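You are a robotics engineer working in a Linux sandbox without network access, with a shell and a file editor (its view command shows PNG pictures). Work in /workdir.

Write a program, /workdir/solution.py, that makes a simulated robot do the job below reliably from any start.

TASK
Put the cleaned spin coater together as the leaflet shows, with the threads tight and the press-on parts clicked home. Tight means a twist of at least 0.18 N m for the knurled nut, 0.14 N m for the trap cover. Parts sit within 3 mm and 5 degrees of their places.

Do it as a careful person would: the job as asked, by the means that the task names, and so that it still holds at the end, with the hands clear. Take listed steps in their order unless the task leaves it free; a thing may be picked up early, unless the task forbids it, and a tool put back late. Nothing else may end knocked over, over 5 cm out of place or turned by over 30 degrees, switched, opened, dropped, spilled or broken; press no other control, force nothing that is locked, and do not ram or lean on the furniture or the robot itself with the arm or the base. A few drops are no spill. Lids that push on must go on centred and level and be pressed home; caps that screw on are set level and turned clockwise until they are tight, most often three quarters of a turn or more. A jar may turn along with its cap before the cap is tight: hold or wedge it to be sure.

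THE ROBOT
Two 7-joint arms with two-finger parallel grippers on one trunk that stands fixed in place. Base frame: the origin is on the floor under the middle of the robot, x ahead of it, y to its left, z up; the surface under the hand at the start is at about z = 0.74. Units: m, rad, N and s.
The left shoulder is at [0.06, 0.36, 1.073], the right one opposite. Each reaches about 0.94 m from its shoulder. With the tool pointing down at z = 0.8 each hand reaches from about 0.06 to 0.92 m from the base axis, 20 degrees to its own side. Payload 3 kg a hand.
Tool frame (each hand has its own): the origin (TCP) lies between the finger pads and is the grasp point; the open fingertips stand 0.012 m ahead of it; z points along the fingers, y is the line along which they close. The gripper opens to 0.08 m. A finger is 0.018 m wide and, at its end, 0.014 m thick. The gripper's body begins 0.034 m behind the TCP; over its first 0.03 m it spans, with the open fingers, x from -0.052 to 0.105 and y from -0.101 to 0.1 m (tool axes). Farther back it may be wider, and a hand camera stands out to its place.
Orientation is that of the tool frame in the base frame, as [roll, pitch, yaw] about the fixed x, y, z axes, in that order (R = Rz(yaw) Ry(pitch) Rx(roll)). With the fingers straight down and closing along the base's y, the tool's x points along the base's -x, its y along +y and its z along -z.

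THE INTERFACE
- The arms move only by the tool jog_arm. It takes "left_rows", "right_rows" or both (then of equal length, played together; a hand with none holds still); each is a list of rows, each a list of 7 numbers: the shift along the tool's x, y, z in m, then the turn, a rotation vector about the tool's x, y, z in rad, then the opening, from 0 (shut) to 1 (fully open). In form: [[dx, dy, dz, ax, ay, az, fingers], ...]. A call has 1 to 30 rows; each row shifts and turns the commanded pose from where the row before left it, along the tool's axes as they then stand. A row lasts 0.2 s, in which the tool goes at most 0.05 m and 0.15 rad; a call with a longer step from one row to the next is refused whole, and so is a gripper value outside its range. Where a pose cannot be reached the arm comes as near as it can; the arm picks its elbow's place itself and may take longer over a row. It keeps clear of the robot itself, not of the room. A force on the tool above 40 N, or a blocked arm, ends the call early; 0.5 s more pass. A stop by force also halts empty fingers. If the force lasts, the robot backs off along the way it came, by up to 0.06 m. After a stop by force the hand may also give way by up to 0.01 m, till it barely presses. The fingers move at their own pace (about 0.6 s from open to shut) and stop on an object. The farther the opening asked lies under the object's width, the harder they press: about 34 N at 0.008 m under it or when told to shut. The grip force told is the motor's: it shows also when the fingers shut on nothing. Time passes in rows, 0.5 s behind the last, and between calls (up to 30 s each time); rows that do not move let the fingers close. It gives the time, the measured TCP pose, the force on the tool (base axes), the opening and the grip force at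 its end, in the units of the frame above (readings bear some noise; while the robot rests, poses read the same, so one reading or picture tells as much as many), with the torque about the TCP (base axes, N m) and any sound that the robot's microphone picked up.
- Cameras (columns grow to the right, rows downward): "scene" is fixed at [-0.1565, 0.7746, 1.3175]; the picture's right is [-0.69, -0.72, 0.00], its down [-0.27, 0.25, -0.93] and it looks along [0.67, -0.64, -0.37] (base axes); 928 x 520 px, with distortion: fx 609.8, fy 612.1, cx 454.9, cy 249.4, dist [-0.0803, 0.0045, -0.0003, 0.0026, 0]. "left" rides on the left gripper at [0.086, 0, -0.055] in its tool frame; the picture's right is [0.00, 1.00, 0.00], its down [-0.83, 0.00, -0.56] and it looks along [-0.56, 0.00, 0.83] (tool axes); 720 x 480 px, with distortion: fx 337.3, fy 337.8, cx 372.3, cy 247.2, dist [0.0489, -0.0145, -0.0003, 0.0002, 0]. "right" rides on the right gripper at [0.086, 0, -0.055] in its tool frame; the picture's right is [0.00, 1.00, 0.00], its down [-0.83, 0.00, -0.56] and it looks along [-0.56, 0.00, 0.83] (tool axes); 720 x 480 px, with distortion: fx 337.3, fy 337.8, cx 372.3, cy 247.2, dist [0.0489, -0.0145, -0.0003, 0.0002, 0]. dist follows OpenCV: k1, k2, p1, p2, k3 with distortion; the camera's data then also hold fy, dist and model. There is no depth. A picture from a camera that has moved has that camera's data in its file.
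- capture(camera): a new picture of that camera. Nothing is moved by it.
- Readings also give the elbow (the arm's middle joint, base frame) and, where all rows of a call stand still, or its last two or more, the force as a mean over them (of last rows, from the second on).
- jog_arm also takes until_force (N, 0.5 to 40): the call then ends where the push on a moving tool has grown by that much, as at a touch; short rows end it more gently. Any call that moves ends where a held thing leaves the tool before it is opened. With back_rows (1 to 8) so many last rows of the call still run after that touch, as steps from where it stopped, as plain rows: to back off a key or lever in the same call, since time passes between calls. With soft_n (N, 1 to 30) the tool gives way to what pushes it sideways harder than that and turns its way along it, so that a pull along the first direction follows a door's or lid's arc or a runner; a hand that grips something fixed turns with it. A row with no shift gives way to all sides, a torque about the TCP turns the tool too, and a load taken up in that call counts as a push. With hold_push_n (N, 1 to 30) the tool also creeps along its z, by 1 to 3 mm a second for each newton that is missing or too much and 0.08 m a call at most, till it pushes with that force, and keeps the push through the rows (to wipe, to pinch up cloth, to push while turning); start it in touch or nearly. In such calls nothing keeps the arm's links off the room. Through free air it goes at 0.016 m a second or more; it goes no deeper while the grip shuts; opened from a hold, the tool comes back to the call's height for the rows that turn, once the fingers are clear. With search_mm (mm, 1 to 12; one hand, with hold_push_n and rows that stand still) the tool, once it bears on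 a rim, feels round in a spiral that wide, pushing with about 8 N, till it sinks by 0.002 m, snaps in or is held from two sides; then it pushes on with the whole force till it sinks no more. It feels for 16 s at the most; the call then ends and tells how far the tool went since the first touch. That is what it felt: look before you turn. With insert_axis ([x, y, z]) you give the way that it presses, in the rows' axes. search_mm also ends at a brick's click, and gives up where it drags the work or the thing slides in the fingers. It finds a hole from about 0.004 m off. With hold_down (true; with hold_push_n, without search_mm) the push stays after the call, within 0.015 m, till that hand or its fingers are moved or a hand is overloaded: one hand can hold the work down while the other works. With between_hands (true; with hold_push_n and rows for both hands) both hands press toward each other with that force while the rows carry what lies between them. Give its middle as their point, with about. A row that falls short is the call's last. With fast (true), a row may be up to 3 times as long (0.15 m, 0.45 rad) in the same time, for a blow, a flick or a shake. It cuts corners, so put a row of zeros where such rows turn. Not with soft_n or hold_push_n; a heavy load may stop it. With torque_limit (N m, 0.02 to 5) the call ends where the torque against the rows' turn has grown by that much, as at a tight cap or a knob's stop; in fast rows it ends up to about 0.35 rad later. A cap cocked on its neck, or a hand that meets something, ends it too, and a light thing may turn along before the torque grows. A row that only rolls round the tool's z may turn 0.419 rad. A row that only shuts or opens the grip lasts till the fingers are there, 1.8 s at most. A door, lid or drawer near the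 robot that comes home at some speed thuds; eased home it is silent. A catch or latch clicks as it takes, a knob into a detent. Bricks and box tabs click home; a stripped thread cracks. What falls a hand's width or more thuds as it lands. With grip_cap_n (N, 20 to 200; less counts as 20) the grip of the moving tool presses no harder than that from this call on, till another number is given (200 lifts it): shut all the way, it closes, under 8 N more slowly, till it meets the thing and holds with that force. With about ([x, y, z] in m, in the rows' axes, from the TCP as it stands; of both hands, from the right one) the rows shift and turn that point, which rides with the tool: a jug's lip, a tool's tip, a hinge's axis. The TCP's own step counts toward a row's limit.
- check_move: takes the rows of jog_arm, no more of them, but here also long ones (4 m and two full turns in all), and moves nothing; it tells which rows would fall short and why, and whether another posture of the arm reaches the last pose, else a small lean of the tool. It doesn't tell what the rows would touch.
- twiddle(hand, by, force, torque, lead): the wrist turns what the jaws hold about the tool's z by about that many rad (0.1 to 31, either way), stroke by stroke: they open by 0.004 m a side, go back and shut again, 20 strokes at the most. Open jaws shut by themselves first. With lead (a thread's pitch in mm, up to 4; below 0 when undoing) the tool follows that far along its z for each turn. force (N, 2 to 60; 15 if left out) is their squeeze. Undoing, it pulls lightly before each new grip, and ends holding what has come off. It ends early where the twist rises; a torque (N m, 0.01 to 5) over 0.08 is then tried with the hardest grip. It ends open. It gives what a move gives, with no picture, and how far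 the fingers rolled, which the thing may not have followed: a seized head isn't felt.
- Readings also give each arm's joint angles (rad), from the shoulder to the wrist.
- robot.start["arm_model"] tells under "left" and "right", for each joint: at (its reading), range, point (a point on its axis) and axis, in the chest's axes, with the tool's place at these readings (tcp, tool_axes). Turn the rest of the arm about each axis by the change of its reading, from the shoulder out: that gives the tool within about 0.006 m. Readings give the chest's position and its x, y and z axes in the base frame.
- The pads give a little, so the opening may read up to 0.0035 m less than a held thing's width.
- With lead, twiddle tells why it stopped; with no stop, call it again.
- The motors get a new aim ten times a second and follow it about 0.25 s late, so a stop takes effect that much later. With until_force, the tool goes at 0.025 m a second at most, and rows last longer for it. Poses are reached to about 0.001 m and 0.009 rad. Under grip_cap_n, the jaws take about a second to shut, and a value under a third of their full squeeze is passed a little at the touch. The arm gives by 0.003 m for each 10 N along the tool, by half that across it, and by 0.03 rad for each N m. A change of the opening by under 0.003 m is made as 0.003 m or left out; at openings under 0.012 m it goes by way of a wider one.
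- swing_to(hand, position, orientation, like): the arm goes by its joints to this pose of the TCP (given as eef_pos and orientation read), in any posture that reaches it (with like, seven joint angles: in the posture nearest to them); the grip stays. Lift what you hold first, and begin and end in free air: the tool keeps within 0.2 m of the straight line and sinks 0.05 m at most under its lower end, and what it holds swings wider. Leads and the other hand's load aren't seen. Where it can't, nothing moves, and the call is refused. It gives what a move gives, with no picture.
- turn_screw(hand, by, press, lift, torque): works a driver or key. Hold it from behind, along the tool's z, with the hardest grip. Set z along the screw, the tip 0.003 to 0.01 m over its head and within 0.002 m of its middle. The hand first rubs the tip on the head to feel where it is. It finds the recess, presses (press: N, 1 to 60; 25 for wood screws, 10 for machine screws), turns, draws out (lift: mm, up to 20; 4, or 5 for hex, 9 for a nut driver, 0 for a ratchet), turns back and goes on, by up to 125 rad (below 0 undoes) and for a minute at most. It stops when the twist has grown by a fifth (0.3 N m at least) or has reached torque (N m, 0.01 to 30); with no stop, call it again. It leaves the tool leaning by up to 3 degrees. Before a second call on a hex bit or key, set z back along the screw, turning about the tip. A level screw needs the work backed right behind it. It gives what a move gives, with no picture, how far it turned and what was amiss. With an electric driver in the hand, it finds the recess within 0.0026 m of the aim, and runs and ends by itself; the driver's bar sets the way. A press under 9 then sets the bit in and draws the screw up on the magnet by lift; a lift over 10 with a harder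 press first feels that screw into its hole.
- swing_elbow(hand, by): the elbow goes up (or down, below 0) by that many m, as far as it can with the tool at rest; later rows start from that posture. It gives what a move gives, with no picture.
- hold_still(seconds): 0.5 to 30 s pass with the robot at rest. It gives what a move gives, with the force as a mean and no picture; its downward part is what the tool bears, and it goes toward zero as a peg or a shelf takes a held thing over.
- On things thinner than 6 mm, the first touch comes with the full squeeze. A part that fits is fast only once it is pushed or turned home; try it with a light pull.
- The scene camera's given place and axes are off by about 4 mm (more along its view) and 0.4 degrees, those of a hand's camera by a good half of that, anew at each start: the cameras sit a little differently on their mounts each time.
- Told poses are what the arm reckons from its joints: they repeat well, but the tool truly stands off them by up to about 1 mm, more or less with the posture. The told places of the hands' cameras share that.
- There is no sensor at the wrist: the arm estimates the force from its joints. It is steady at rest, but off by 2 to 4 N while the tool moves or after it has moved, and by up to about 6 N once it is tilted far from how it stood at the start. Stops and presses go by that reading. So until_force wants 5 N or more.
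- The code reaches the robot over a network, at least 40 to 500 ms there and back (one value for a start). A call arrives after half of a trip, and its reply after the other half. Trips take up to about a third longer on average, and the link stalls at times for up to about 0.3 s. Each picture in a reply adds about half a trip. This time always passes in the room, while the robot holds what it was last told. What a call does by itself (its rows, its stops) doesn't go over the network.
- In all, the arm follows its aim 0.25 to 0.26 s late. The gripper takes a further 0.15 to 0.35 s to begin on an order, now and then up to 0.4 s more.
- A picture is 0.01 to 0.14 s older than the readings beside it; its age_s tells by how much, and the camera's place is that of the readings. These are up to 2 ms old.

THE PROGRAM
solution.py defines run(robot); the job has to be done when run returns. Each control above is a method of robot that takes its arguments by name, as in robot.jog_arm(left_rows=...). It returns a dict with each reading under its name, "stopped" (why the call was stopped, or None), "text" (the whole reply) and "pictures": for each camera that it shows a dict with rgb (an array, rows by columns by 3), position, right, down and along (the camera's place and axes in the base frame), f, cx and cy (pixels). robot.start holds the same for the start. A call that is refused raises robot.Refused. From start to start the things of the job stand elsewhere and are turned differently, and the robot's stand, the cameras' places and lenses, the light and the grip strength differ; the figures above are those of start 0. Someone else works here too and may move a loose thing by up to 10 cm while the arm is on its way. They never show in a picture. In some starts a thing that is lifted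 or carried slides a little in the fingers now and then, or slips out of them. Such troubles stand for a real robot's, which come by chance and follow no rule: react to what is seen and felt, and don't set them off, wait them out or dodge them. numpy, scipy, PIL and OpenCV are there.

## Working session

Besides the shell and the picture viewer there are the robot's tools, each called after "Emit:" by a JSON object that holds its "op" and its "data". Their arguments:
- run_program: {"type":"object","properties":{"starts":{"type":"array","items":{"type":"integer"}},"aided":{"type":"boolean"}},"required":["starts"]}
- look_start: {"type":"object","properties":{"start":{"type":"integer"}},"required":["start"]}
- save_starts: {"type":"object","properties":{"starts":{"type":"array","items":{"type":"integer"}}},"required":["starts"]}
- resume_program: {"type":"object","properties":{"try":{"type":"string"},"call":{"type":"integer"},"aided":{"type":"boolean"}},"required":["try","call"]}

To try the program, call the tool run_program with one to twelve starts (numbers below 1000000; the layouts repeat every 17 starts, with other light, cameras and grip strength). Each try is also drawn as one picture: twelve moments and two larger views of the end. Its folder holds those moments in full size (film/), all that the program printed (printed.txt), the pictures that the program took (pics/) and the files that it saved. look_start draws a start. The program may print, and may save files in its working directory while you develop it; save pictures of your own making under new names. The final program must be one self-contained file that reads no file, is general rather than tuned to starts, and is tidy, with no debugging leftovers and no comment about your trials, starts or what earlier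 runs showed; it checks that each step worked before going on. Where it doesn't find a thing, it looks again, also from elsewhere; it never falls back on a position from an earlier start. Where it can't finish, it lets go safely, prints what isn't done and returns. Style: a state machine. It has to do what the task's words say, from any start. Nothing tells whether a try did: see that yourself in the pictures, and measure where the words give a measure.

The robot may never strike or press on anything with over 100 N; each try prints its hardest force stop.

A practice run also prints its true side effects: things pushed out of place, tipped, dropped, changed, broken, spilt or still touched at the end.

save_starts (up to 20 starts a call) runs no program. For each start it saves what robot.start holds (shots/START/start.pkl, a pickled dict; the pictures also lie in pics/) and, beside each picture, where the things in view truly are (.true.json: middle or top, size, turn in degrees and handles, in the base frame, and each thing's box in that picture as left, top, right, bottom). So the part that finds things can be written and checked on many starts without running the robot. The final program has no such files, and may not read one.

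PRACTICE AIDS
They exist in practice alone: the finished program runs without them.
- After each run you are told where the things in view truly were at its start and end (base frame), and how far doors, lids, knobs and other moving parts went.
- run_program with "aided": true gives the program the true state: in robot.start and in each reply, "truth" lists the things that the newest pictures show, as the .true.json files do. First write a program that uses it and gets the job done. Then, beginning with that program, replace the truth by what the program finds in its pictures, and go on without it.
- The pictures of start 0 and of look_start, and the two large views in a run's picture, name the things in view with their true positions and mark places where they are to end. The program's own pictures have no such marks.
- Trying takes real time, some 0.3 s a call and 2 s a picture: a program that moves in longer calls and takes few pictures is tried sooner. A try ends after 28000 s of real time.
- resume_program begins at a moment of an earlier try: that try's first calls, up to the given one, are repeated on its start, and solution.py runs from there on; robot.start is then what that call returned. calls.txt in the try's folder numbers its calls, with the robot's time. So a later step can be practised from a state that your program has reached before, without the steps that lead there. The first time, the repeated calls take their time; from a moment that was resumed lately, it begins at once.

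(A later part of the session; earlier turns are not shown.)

View /workdir/tmp/sheet1.png

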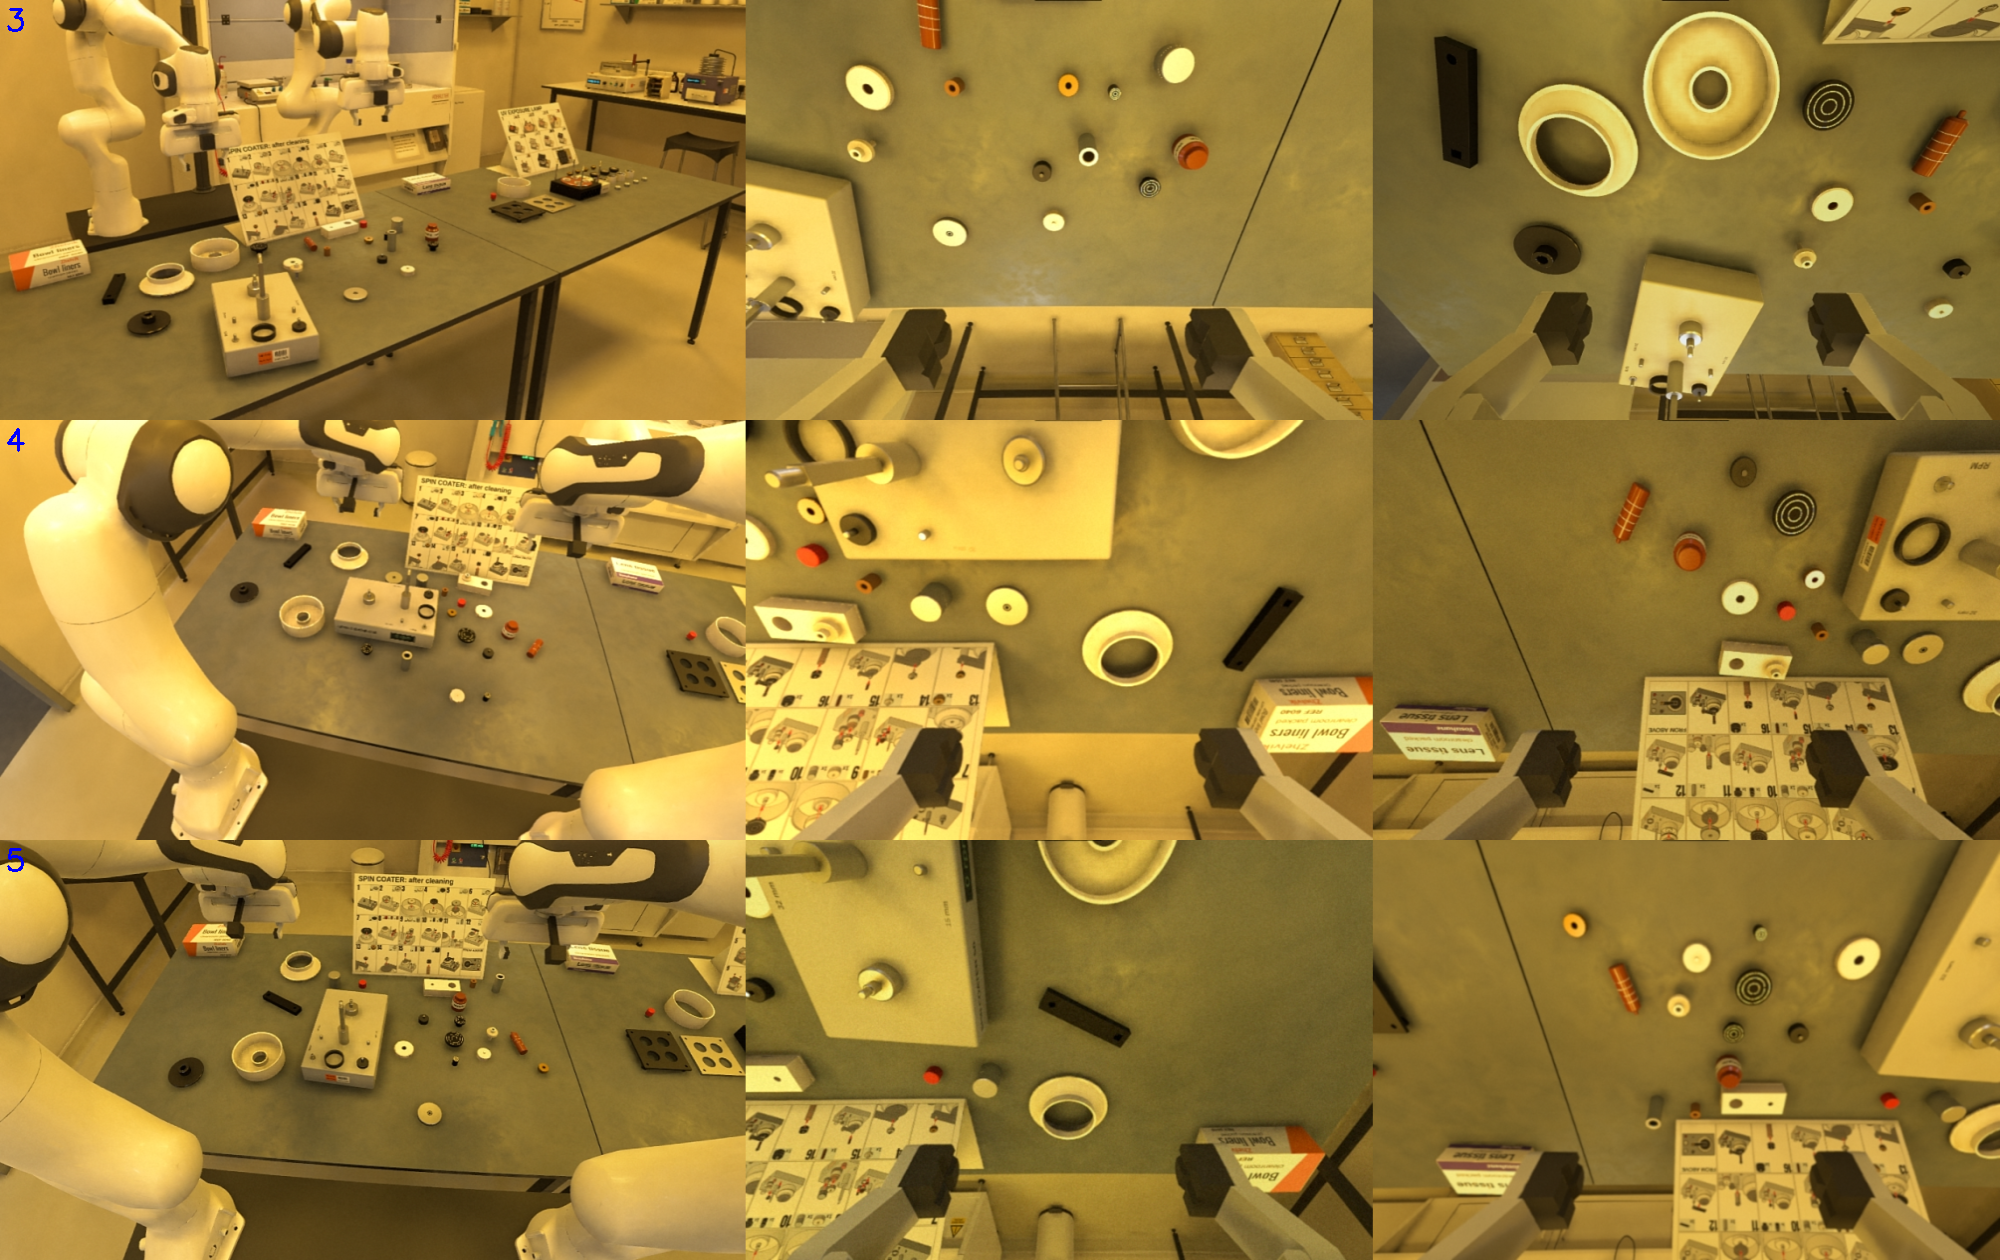

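View /workdir/tmp/sheet2.png

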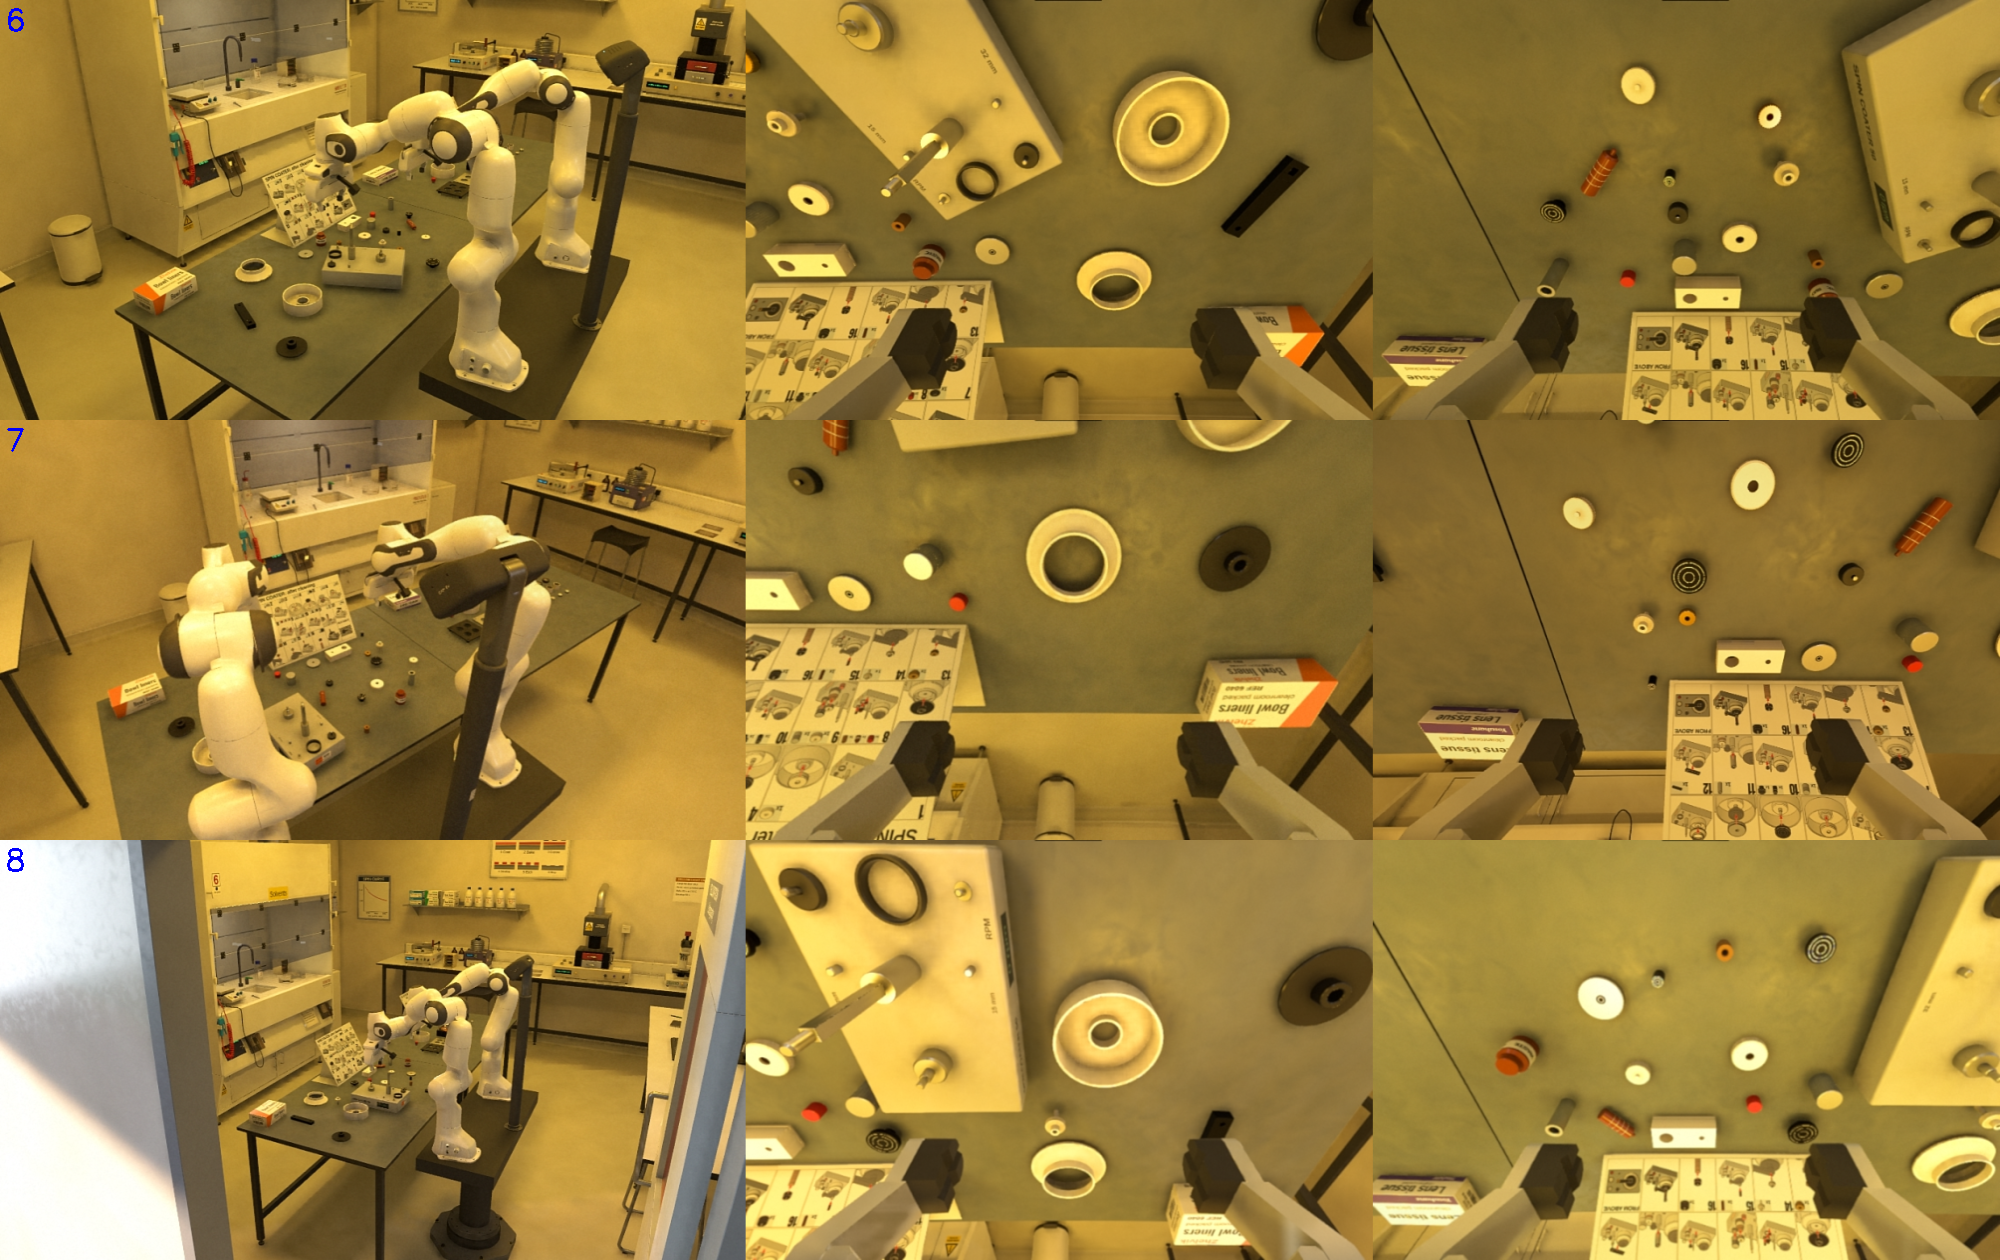

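View /workdir/tmp/sheet3.png

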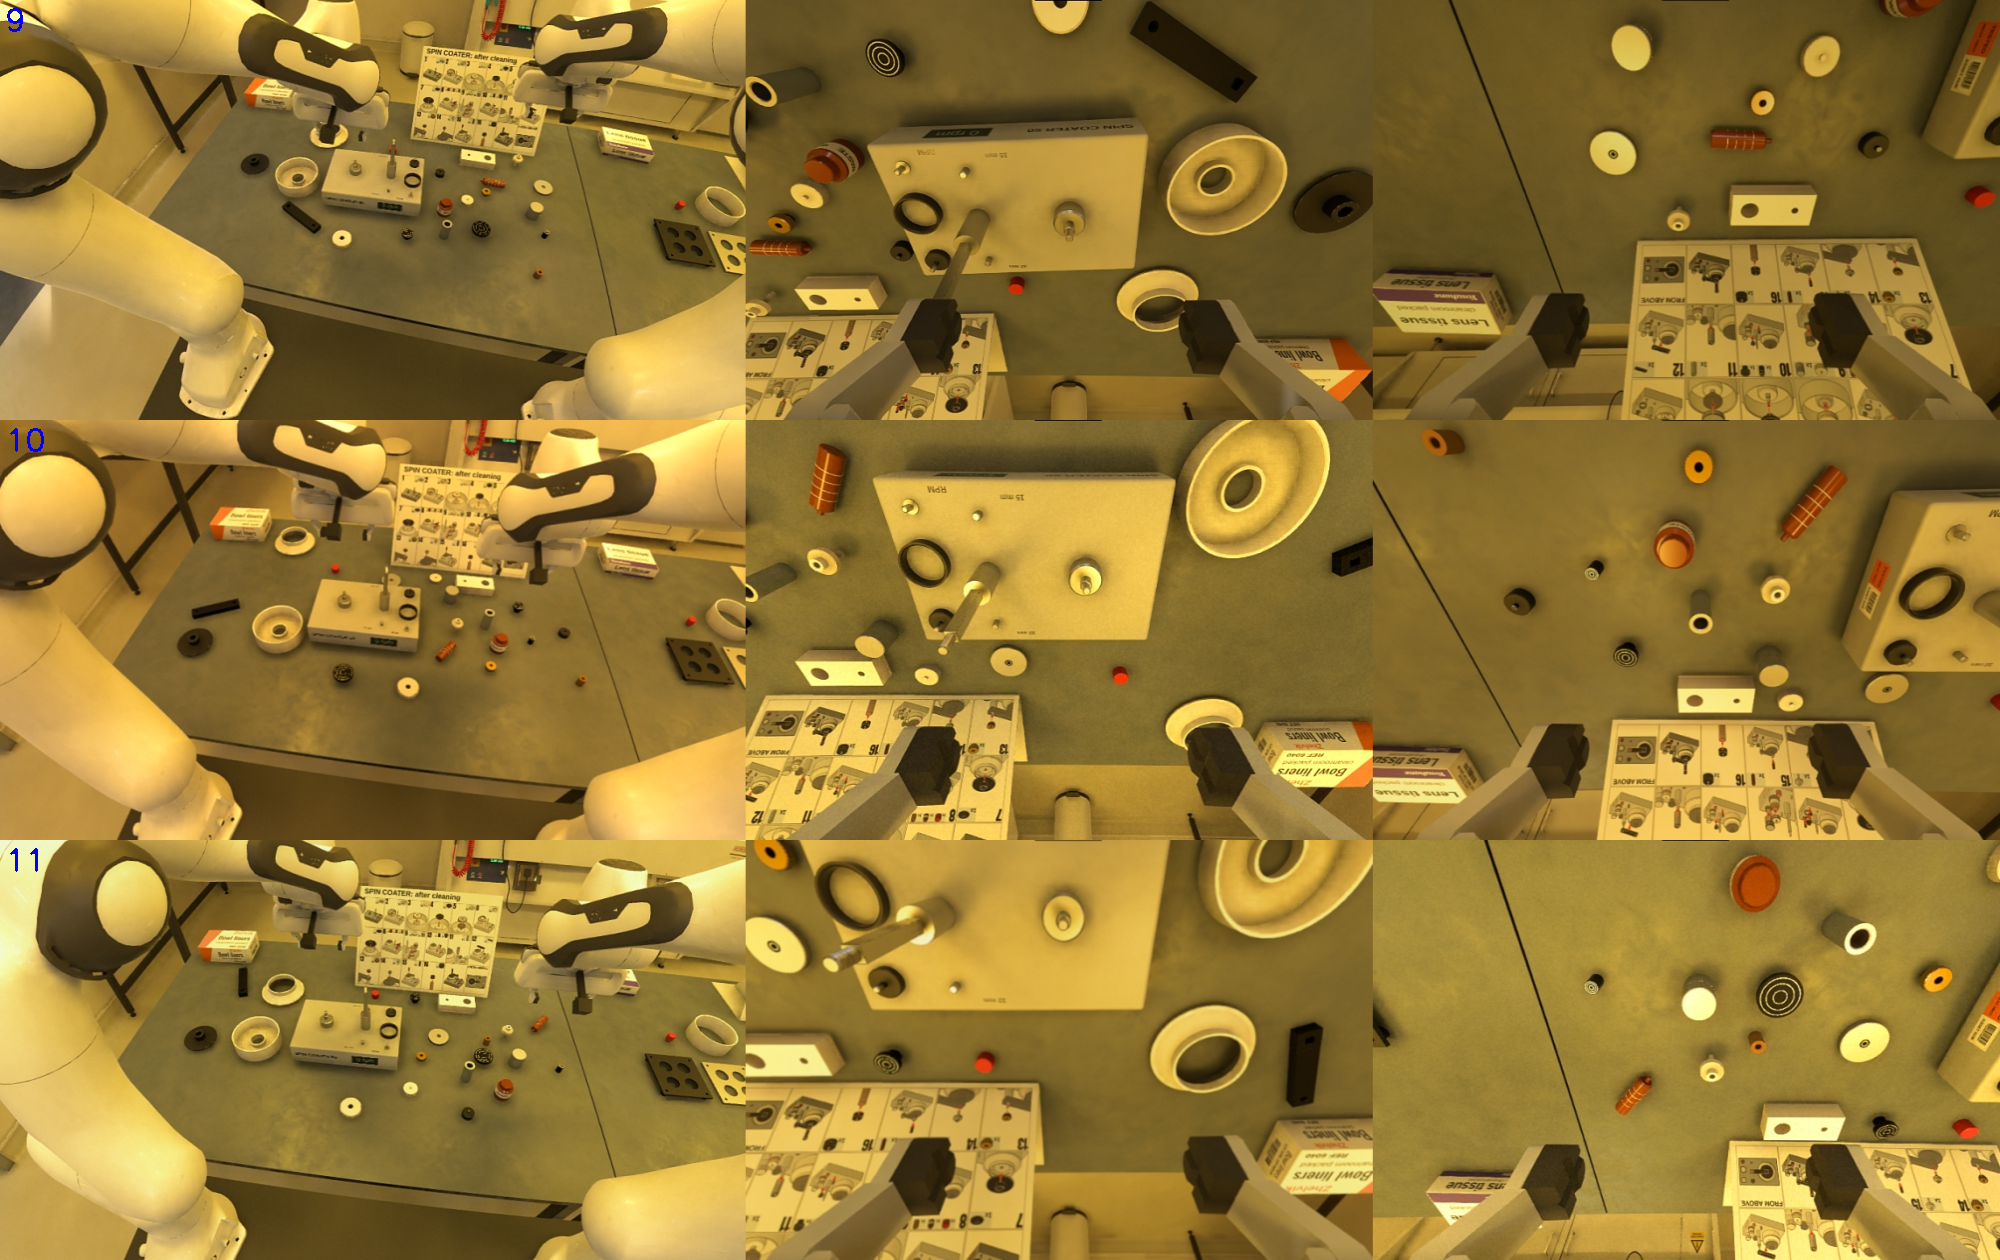

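View /workdir/tmp/sheet4.png

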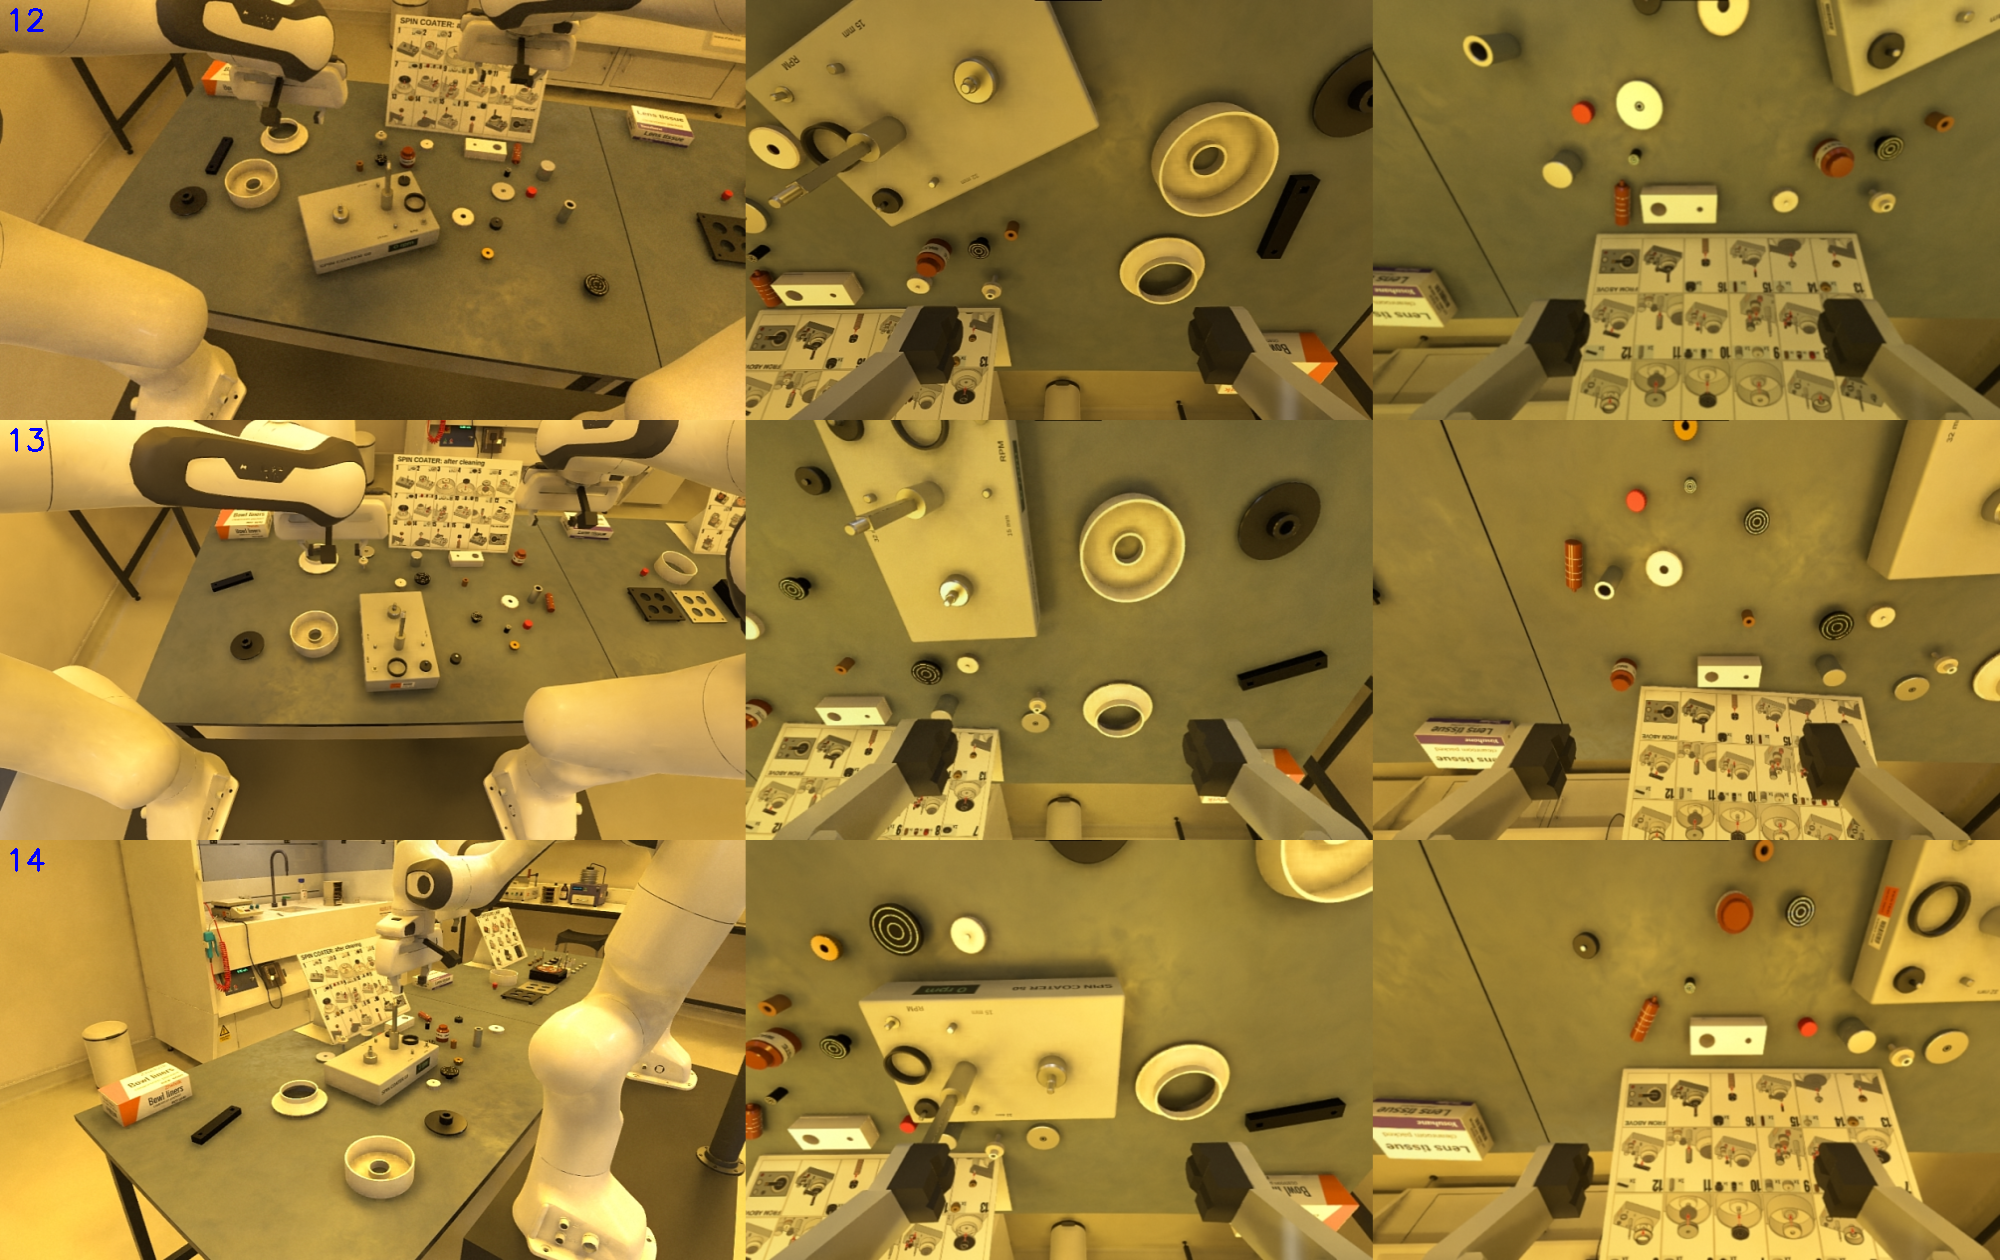

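View /workdir/tmp/sheet5.png

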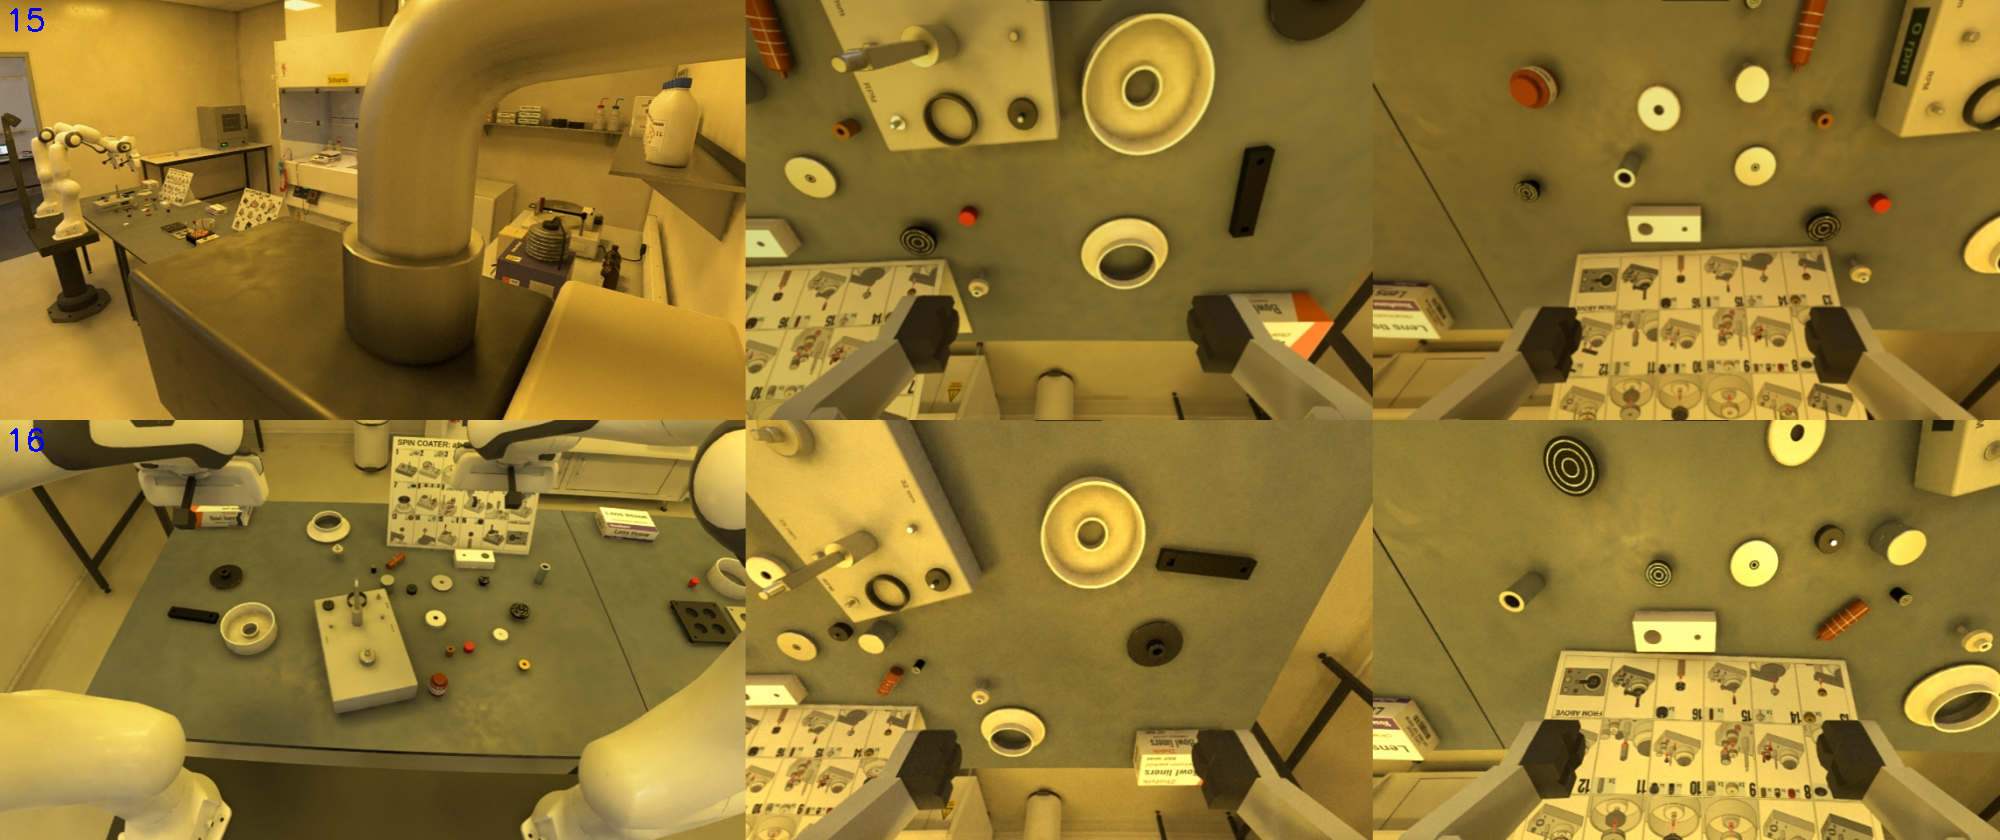

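```bash
cd /workdir; cat > tmp/cam.py <<'E'
import numpy as np, cv2, json, pickle
def load(path):
    j=json.load(open(path.replace('.png','.json')))
    p={k:(np.array(v) if isinstance(v,list) else v) for k,v in j.items()}
    p['rgb']=cv2.imread(path)[:,:,::-1].copy(); return p
def K(p): return np.array([[p['f'],0,p['cx']],[0,p['fy'],p['cy']],[0,0,1.]])
def Rc(p):
    M=np.array([p['right'],p['down'],p['along']]).T
    u,s,v=np.linalg.svd(M); return u@v
def ray(p,uv):
    n=cv2.undistortPoints(np.array(uv,float).reshape(-1,1,2),K(p),np.array(p['dist'],float)).reshape(-1,2)
    return np.c_[n,np.ones(len(n))]@Rc(p).T
def onz(p,uv,z):
    d=ray(p,uv); return p['position']+d*((z-p['position'][2])/d[:,2])[:,None]
def proj(p,X):
    c=(np.array(X,float).reshape(-1,3)-p['position'])@Rc(p)
    return cv2.projectPoints(c,np.zeros(3),np.zeros(3),K(p),np.array(p['dist'],float))[0].reshape(-1,2)
def tri(ps,uvs):
    A=np.zeros((3,3));b=np.zeros(3)
    for p,uv in zip(ps,uvs):
        d=ray(p,uv)[0];d/=np.linalg.norm(d);M=np.eye(3)-np.outer(d,d);A+=M;b+=M@p['position']
    return np.linalg.solve(A,b)
E
python3 - <<'E'
import sys; sys.path.insert(0,'tmp')
from cam import *
import json
r=load('shots/1/pics/000_right.png'); l=load('shots/1/pics/000_left.png'); s=load('shots/1/pics/000_scene.png')
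print(onz(l,[(103,332),(355,334)],.74), onz(r,[(413,289)],.74), onz(s,[(446,157),(617,182)],.74))
for s in range(17):
    t={x['name']:x for x in json.load(open(f'shots/{s}/pics/000_scene.true.json'))['things']}
    for c in ('left','right'):
        for x in json.load(open(f'shots/{s}/pics/000_{c}.true.json'))['things']: t[x['name']]=x
    d=pickle.load(open(f'shots/{s}/start.pkl','rb'))
    print(s,len(t),'z',t['coater base']['foot_top_z'],'chest',d['chest position'],d['left_eef_pos'],d['right_eef_pos'], d['pictures']['left']['f'],d['pictures']['right']['f'])
    print('    ',' '.join(f"{n.split()[0][:4]}{n.split()[1][:2]}({x['centre'][0]:.2f},{x['centre'][1]:.2f},{x['yaw']:.0f}{',T%d'%x['tilt'] if x['tilt'] else ''})" for n,x in t.items()))
E
```

```text
[[ 0.83174005 -0.16020298  0.74      ]
 [ 0.8412985   0.26169715  0.74      ]] [[ 0.8346655  -0.15623385  0.74      ]] [[ 0.82640782  0.2571791   0.74      ]
 [ 0.83247796 -0.17246253  0.74      ]]
0 16 z [0.74, 0.943] chest [-0.0, 0.0001, 1.073] [0.6102, 0.1602, 1.0524] [0.4402, -0.2976, 1.0622] 337.3 337.3
     coatba(0.66,0.01,-87) catcbo(0.72,0.24,0) spingu(0.68,-0.29,-167) fragad(0.37,-0.32,141) splari(0.82,0.44,104) coatli(0.55,0.44,-6) postsl(0.50,-0.44,83) dispar(0.86,0.10,138) syrifi(0.80,-0.19,36) bronel(0.79,-0.42,-33) wastja(0.67,-0.19,-28) medich(0.80,-0.06,144) smalch(0.75,-0.56,58) largch(0.60,-0.30,81) knurnu(0.65,-0.50,7) resisy(0.48,-0.17,-161,T90)
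1 16 z [0.74, 0.943] chest [-0.0001, -0.0002, 1.0732] [0.4731, 0.2913, 1.0862] [0.5924, -0.2153, 1.0593] 337.3 337.3
     coatba(0.49,0.20,-14) catcbo(0.57,0.49,-78) spingu(0.75,0.12,136) fragad(0.37,0.03,-94) splari(0.83,0.37,-157) coatli(0.41,0.71,-105) postsl(0.67,-0.29,-37) dispar(0.66,0.67,-22) syrifi(0.63,-0.15,-150) bronel(0.56,-0.10,106) wastja(0.52,-0.03,-60) medich(0.67,-0.21,-42) smalch(0.44,-0.14,-46) largch(0.60,-0.03,-85) knurnu(0.73,0.05,-106) resisy(0.34,-0.17,81,T90)
2 16 z [0.74, 0.943] chest [0.0, 0.0, 1.073] [0.5977, 0.2823, 1.0549] [0.565, -0.2616, 1.0741] 337.3 337.3
     coatba(0.60,0.16,-94) catcbo(0.58,0.43,-126) spingu(0.45,-0.06,63) fragad(0.39,0.16,59) splari(0.85,0.27,45) coatli(0.53,0.63,158) postsl(0.66,-0.23,-13) dispar(0.72,0.53,105) syrifi(0.67,-0.07,-59) bronel(0.73,0.01,-117) wastja(0.65,-0.13,-30) medich(0.68,-0.41,-172) smalch(0.46,-0.31,51) largch(0.37,-0.25,-125) knurnu(0.51,-0.12,-74) resisy(0.53,-0.20,-18,T90)
3 16 z [0.74, 0.943] chest [-0.0, -0.0001, 1.0729] [0.6118, 0.2428, 1.1097] [0.4866, -0.1905, 1.0245] 337.3 337.3
     coatba(0.86,-0.22,-15) catcbo(0.47,-0.18,89) spingu(0.61,-0.01,-78) fragad(0.84,0.03,43) splari(0.53,-0.33,90) coatli(0.69,-0.42,-100) postsl(0.68,0.27,11) dispar(0.49,-0.45,-23) syrifi(0.68,-0.04,40) bronel(0.60,0.10,94) wastja(0.69,0.41,0) medich(0.75,0.37,-77) smalch(0.61,0.30,-176) largch(0.48,-0.06,-39) knurnu(0.60,0.24,135) resisy(0.53,0.09,170,T90)
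4 16 z [0.74, 0.943] chest [-0.0, -0.0001, 1.073] [0.6499, 0.1905, 1.0555] [0.5628, -0.2597, 1.0783] 337.3 337.3
     coatba(0.58,0.09,-90) catcbo(0.52,0.34,-80) spingu(0.67,-0.20,-84) fragad(0.76,0.10,75) splari(0.83,0.27,-107) coatli(0.59,0.57,-155) postsl(0.42,0.01,135) dispar(0.80,0.46,164) syrifi(0.78,-0.14,-96) bronel(0.72,-0.07,-19) wastja(0.60,-0.27,-76) medich(0.45,0.13,-51) smalch(0.37,-0.20,50) largch(0.55,-0.14,88) knurnu(0.64,-0.10,111) resisy(0.56,-0.34,-31,T90)
5 16 z [0.74, 0.943] chest [-0.0, 0.0002, 1.0731] [0.5708, 0.2964, 1.0628] [0.4913, -0.2604, 1.0932] 337.3 337.3
     coatba(0.54,0.10,175) catcbo(0.46,0.33,-50) spingu(0.52,-0.05,-166) fragad(0.33,-0.11,-146) splari(0.84,0.30,159) coatli(0.41,0.52,-112) postsl(0.78,-0.33,-151) dispar(0.67,0.32,61) syrifi(0.57,-0.28,9) bronel(0.79,-0.26,150) wastja(0.69,-0.21,-99) medich(0.62,-0.20,168) smalch(0.48,-0.18,172) largch(0.55,-0.18,101) knurnu(0.48,-0.41,167) resisy(0.56,-0.36,16,T90)
6 16 z [0.74, 0.943] chest [-0.0001, 0.0001, 1.0729] [0.6041, 0.3179, 1.0784] [0.5552, -0.1324, 1.0427] 337.3 337.3
     coatba(0.58,0.16,28) catcbo(0.64,0.44,-147) spingu(0.75,-0.07,17) fragad(0.85,0.18,-82) splari(0.92,0.40,-113) coatli(0.52,0.62,111) postsl(0.81,-0.35,108) dispar(0.75,0.60,156) syrifi(0.63,-0.02,124) bronel(0.79,0.06,4) wastja(0.86,0.08,-17) medich(0.69,-0.33,83) smalch(0.65,-0.17,-175) largch(0.41,-0.02,-92) knurnu(0.57,-0.05,-14) resisy(0.64,-0.25,143,T90)
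7 16 z [0.74, 0.943] chest [-0.0002, 0.0001, 1.0731] [0.6512, 0.1904, 1.1029] [0.536, -0.3504, 1.0908] 337.3 337.3
     coatba(0.44,0.10,-174) catcbo(0.52,0.36,95) spingu(0.51,-0.28,-87) fragad(0.77,-0.14,-9) splari(0.71,0.20,-158) coatli(0.71,0.42,-15) postsl(0.43,-0.40,28) syrifi(0.69,-0.43,100) bronel(0.33,-0.11,-19) wastja(0.38,-0.30,-88) medich(0.47,-0.18,12) smalch(0.82,-0.43,118) largch(0.61,-0.36,-69) knurnu(0.68,-0.36,114) resisy(0.56,-0.07,-25,T90) syrihe(0.62,-0.13,29)
8 16 z [0.74, 0.943] chest [-0.0001, -0.0002, 1.0728] [0.5117, 0.1908, 1.0235] [0.5006, -0.2919, 1.0477] 337.3 337.3
     coatba(0.56,0.04,-180) catcbo(0.61,0.23,-103) spingu(0.65,-0.21,152) fragad(0.57,-0.41,-104) splari(0.89,0.19,9) coatli(0.56,0.48,107) postsl(0.76,-0.50,87) dispar(0.82,0.42,-3) syrifi(0.76,0.17,-22) bronel(0.51,-0.26,98) wastja(0.65,-0.54,-25) medich(0.50,-0.15,-174) smalch(0.54,-0.34,-135) largch(0.81,-0.11,-155) resisy(0.80,-0.42,41,T90) trapco(0.71,-0.10,159)
9 16 z [0.74, 0.943] chest [0.0004, 0.0001, 1.073] [0.4742, 0.2018, 1.0279] [0.6288, -0.2614, 1.0402] 337.3 337.3
     coatba(0.58,0.14,-87) catcbo(0.56,0.38,-90) spingu(0.38,0.19,-5) fragad(0.69,-0.37,-125) splari(0.78,0.35,-104) coatli(0.59,0.55,-77) postsl(0.45,-0.08,-3) dispar(0.42,0.33,62) syrifi(0.77,-0.29,-78) bronel(0.38,-0.32,34) wastja(0.53,-0.07,-52) medich(0.42,0.02,-135) smalch(0.51,-0.35,-126) largch(0.48,-0.17,30) knurnu(0.63,-0.19,-175) resisy(0.67,-0.21,87,T90)
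10 16 z [0.74, 0.943] chest [-0.0001, -0.0001, 1.0729] [0.5461, 0.1344, 1.0561] [0.5331, -0.2363, 1.0085] 337.3 337.3
     coatba(0.58,0.09,-90) catcbo(0.51,0.32,-177) spingu(0.39,-0.04,171) fragad(0.75,0.04,98) splari(0.90,0.38,-78) coatli(0.45,0.53,61) postsl(0.61,-0.23,48) dispar(0.57,0.52,-64) syrifi(0.59,-0.15,-158) bronel(0.46,-0.46,-77) wastja(0.54,-0.26,-3) medich(0.69,-0.33,151) smalch(0.57,-0.35,-66) largch(0.40,0.12,-127) knurnu(0.47,-0.24,-40) resisy(0.51,-0.13,-35,T90)
11 16 z [0.74, 0.943] chest [-0.0, 0.0, 1.0729] [0.6248, 0.2023, 1.0276] [0.5193, -0.316, 1.0083] 337.3 337.3
     coatba(0.58,0.14,-90) catcbo(0.55,0.39,-81) spingu(0.37,0.10,-80) fragad(0.63,-0.11,-95) splari(0.76,0.38,176) coatli(0.54,0.56,173) postsl(0.49,-0.18,111) dispar(0.79,0.53,-160) syrifi(0.65,-0.30,44) bronel(0.62,-0.24,-87) wastja(0.46,-0.27,-114) medich(0.77,-0.04,-29) smalch(0.55,-0.43,171) largch(0.56,-0.23,-55) knurnu(0.55,-0.06,78) resisy(0.71,-0.40,141,T90)
12 16 z [0.74, 0.943] chest [-0.0, -0.0002, 1.0732] [0.4706, 0.2486, 1.0442] [0.6112, -0.1326, 1.0721] 337.3 337.3
     coatba(0.46,0.11,-63) catcbo(0.53,0.42,-94) spingu(0.52,-0.11,12) fragad(0.62,-0.21,107) splari(0.72,0.40,120) coatli(0.46,0.57,18) postsl(0.56,-0.34,171) dispar(0.63,0.55,-179) syrifi(0.75,0.12,-93) bronel(0.64,0.16,138) wastja(0.69,0.04,41) medich(0.67,0.11,-29) smalch(0.69,-0.22,66) largch(0.38,-0.39,-3) knurnu(0.43,-0.16,172) resisy(0.76,-0.25,172,T90)
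13 16 z [0.74, 0.943] chest [-0.0001, 0.0002, 1.0729] [0.4076, 0.0479, 1.0933] [0.5011, -0.4191, 1.0963] 337.3 337.3
     coatba(0.42,-0.10,-177) catcbo(0.45,0.13,-108) spingu(0.57,-0.46,157) fragad(0.81,-0.02,-14) splari(0.77,0.14,-118) coatli(0.42,0.31,-30) postsl(0.58,-0.54,85) dispar(0.67,0.41,-65) syrifi(0.73,-0.01,66) bronel(0.65,-0.34,163) wastja(0.76,-0.55,45) medich(0.51,-0.34,119) smalch(0.47,-0.42,173) largch(0.66,-0.20,-111) knurnu(0.41,-0.43,-112) resisy(0.57,-0.59,-13,T90)
14 16 z [0.74, 0.943] chest [0.0001, -0.0, 1.0729] [0.4681, 0.2203, 1.0388] [0.6268, -0.2042, 1.0785] 337.3 337.3
     coatba(0.60,0.14,-89) catcbo(0.36,0.46,-132) spingu(0.49,-0.35,-30) fragad(0.79,0.17,-177) splari(0.67,0.39,-75) coatli(0.35,0.24,-72) postsl(0.49,-0.20,42) dispar(0.73,0.57,-74) syrifi(0.79,0.10,111) bronel(0.54,-0.14,-6) wastja(0.59,-0.16,36) medich(0.59,-0.09,126) smalch(0.68,-0.22,19) largch(0.45,0.04,86) knurnu(0.47,-0.04,-87) resisy(0.73,-0.28,153,T90)
15 16 z [0.74, 0.943] chest [0.0, -0.0, 1.073] [0.5714, 0.204, 1.0466] [0.5813, -0.2128, 1.0736] 337.3 337.3
     coatba(0.46,0.09,5) catcbo(0.56,0.28,-90) spingu(0.59,-0.26,-146) fragad(0.67,-0.13,9) splari(0.80,0.29,-93) coatli(0.47,0.44,-44) postsl(0.66,-0.30,-52) dispar(0.69,0.45,8) syrifi(0.85,0.06,72) bronel(0.60,-0.06,-143) wastja(0.56,-0.40,4) medich(0.70,-0.45,-102) smalch(0.48,-0.16,110) largch(0.76,-0.02,-109) resisy(0.51,-0.10,-8,T90) trapco(0.56,-0.15,-147)
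16 16 z [0.74, 0.943] chest [-0.0, -0.0001, 1.0731] [0.4536, 0.2953, 1.1053] [0.6201, -0.2304, 1.039] 337.3 337.3
     coatba(0.43,0.04,15) catcbo(0.48,0.32,87) spingu(0.54,-0.14,29) fragad(0.67,-0.16,-100) splari(0.89,0.17,104) coatli(0.67,0.44,-56) postsl(0.69,-0.44,103) dispar(0.52,0.49,-97) syrifi(0.76,0.13,-43) bronel(0.44,-0.17,58) wastja(0.34,-0.13,123) medich(0.68,-0.28,-76) smalch(0.71,0.02,16) largch(0.57,-0.35,4) knurnu(0.41,-0.33,-57) resisy(0.75,-0.04,-40,T90)
```

```bash
cd /workdir; cat > tmp/base_explore.py <<'E'
import numpy as np, time
from scipy.spatial.transform import Rotation as Rot
def R_of(rpy): return Rot.from_euler('xyz',rpy).as_matrix()
DOWN=np.diag([-1.,1,-1])
def Rz(a): return Rot.from_euler('z',a).as_matrix()
def Ry(a): return Rot.from_euler('y',a).as_matrix()
def Rx(a): return Rot.from_euler('x',a).as_matrix()
CAM=np.array([0.086,0,-0.055])
class Bot:
    def __init__(s,robot):
        s.r=robot; s.last=robot.start; s.open={'left':1.,'right':1.}
    def pose(s,h): return np.array(s.last[h+'_eef_pos']),R_of(s.last[h+'_orientation'])
    def rows(s,h,p,R,step=0.045,rstep=0.14,start=None):
        p0,R0=start or s.pose(h)
        rv=Rot.from_matrix(R0.T@R).as_rotvec(); d=np.array(p)-p0
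        n=max(1,int(np.ceil(max(np.linalg.norm(d)/step,np.linalg.norm(rv)/rstep))))
        out=[]
        for i in range(n):
            Ri=R0@Rot.from_rotvec(rv*i/n).as_matrix()
            out.append([*map(float,Ri.T@d/n),*map(float,rv/n),s.open[h]])
        return out
    def jog(s,h,rows,**kw):
        for i in range(0,len(rows),30):
            s.last=s.r.jog_arm(**{h+'_rows':rows[i:i+30]},**kw)
            if s.last['stopped']: print('STOP',s.last['stopped']); break
        return s.last
    def go(s,h,p,R,step=0.045,**kw):
        s.jog(h,s.rows(h,p,R,step),**kw)
        q,Q=s.pose(h)
        print(h,'go',np.round(p,4),'err',np.round(q-p,4),np.round(Rot.from_matrix(Q@R.T).as_rotvec(),3),'F',s.last[h+'_ft_force'],'t',s.last['clock'],'pics',list(s.last.get('pictures',{})))
    def cap(s,h):
        return s.r.capture(camera=h)
E
cat tmp/base_explore.py > solution.py; cat >> solution.py <<'E'
def run(robot):
    b=Bot(robot)
    print([m for m in dir(robot) if not m.startswith('_')])
    b.go('right',[0.45,-0.45,1.1],DOWN)
    print(b.last['text'])
    R=Ry(-0.55)@DOWN
    for cam in ([0.55,0.15,1.08],[0.58,0.05,1.05],[0.6,0.0,1.0]):
        b.go('left',np.array(cam)-R@CAM,R)
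        c=b.cap('left')
        print(c['text'], c.keys())
E
```

```text
(no output)
```

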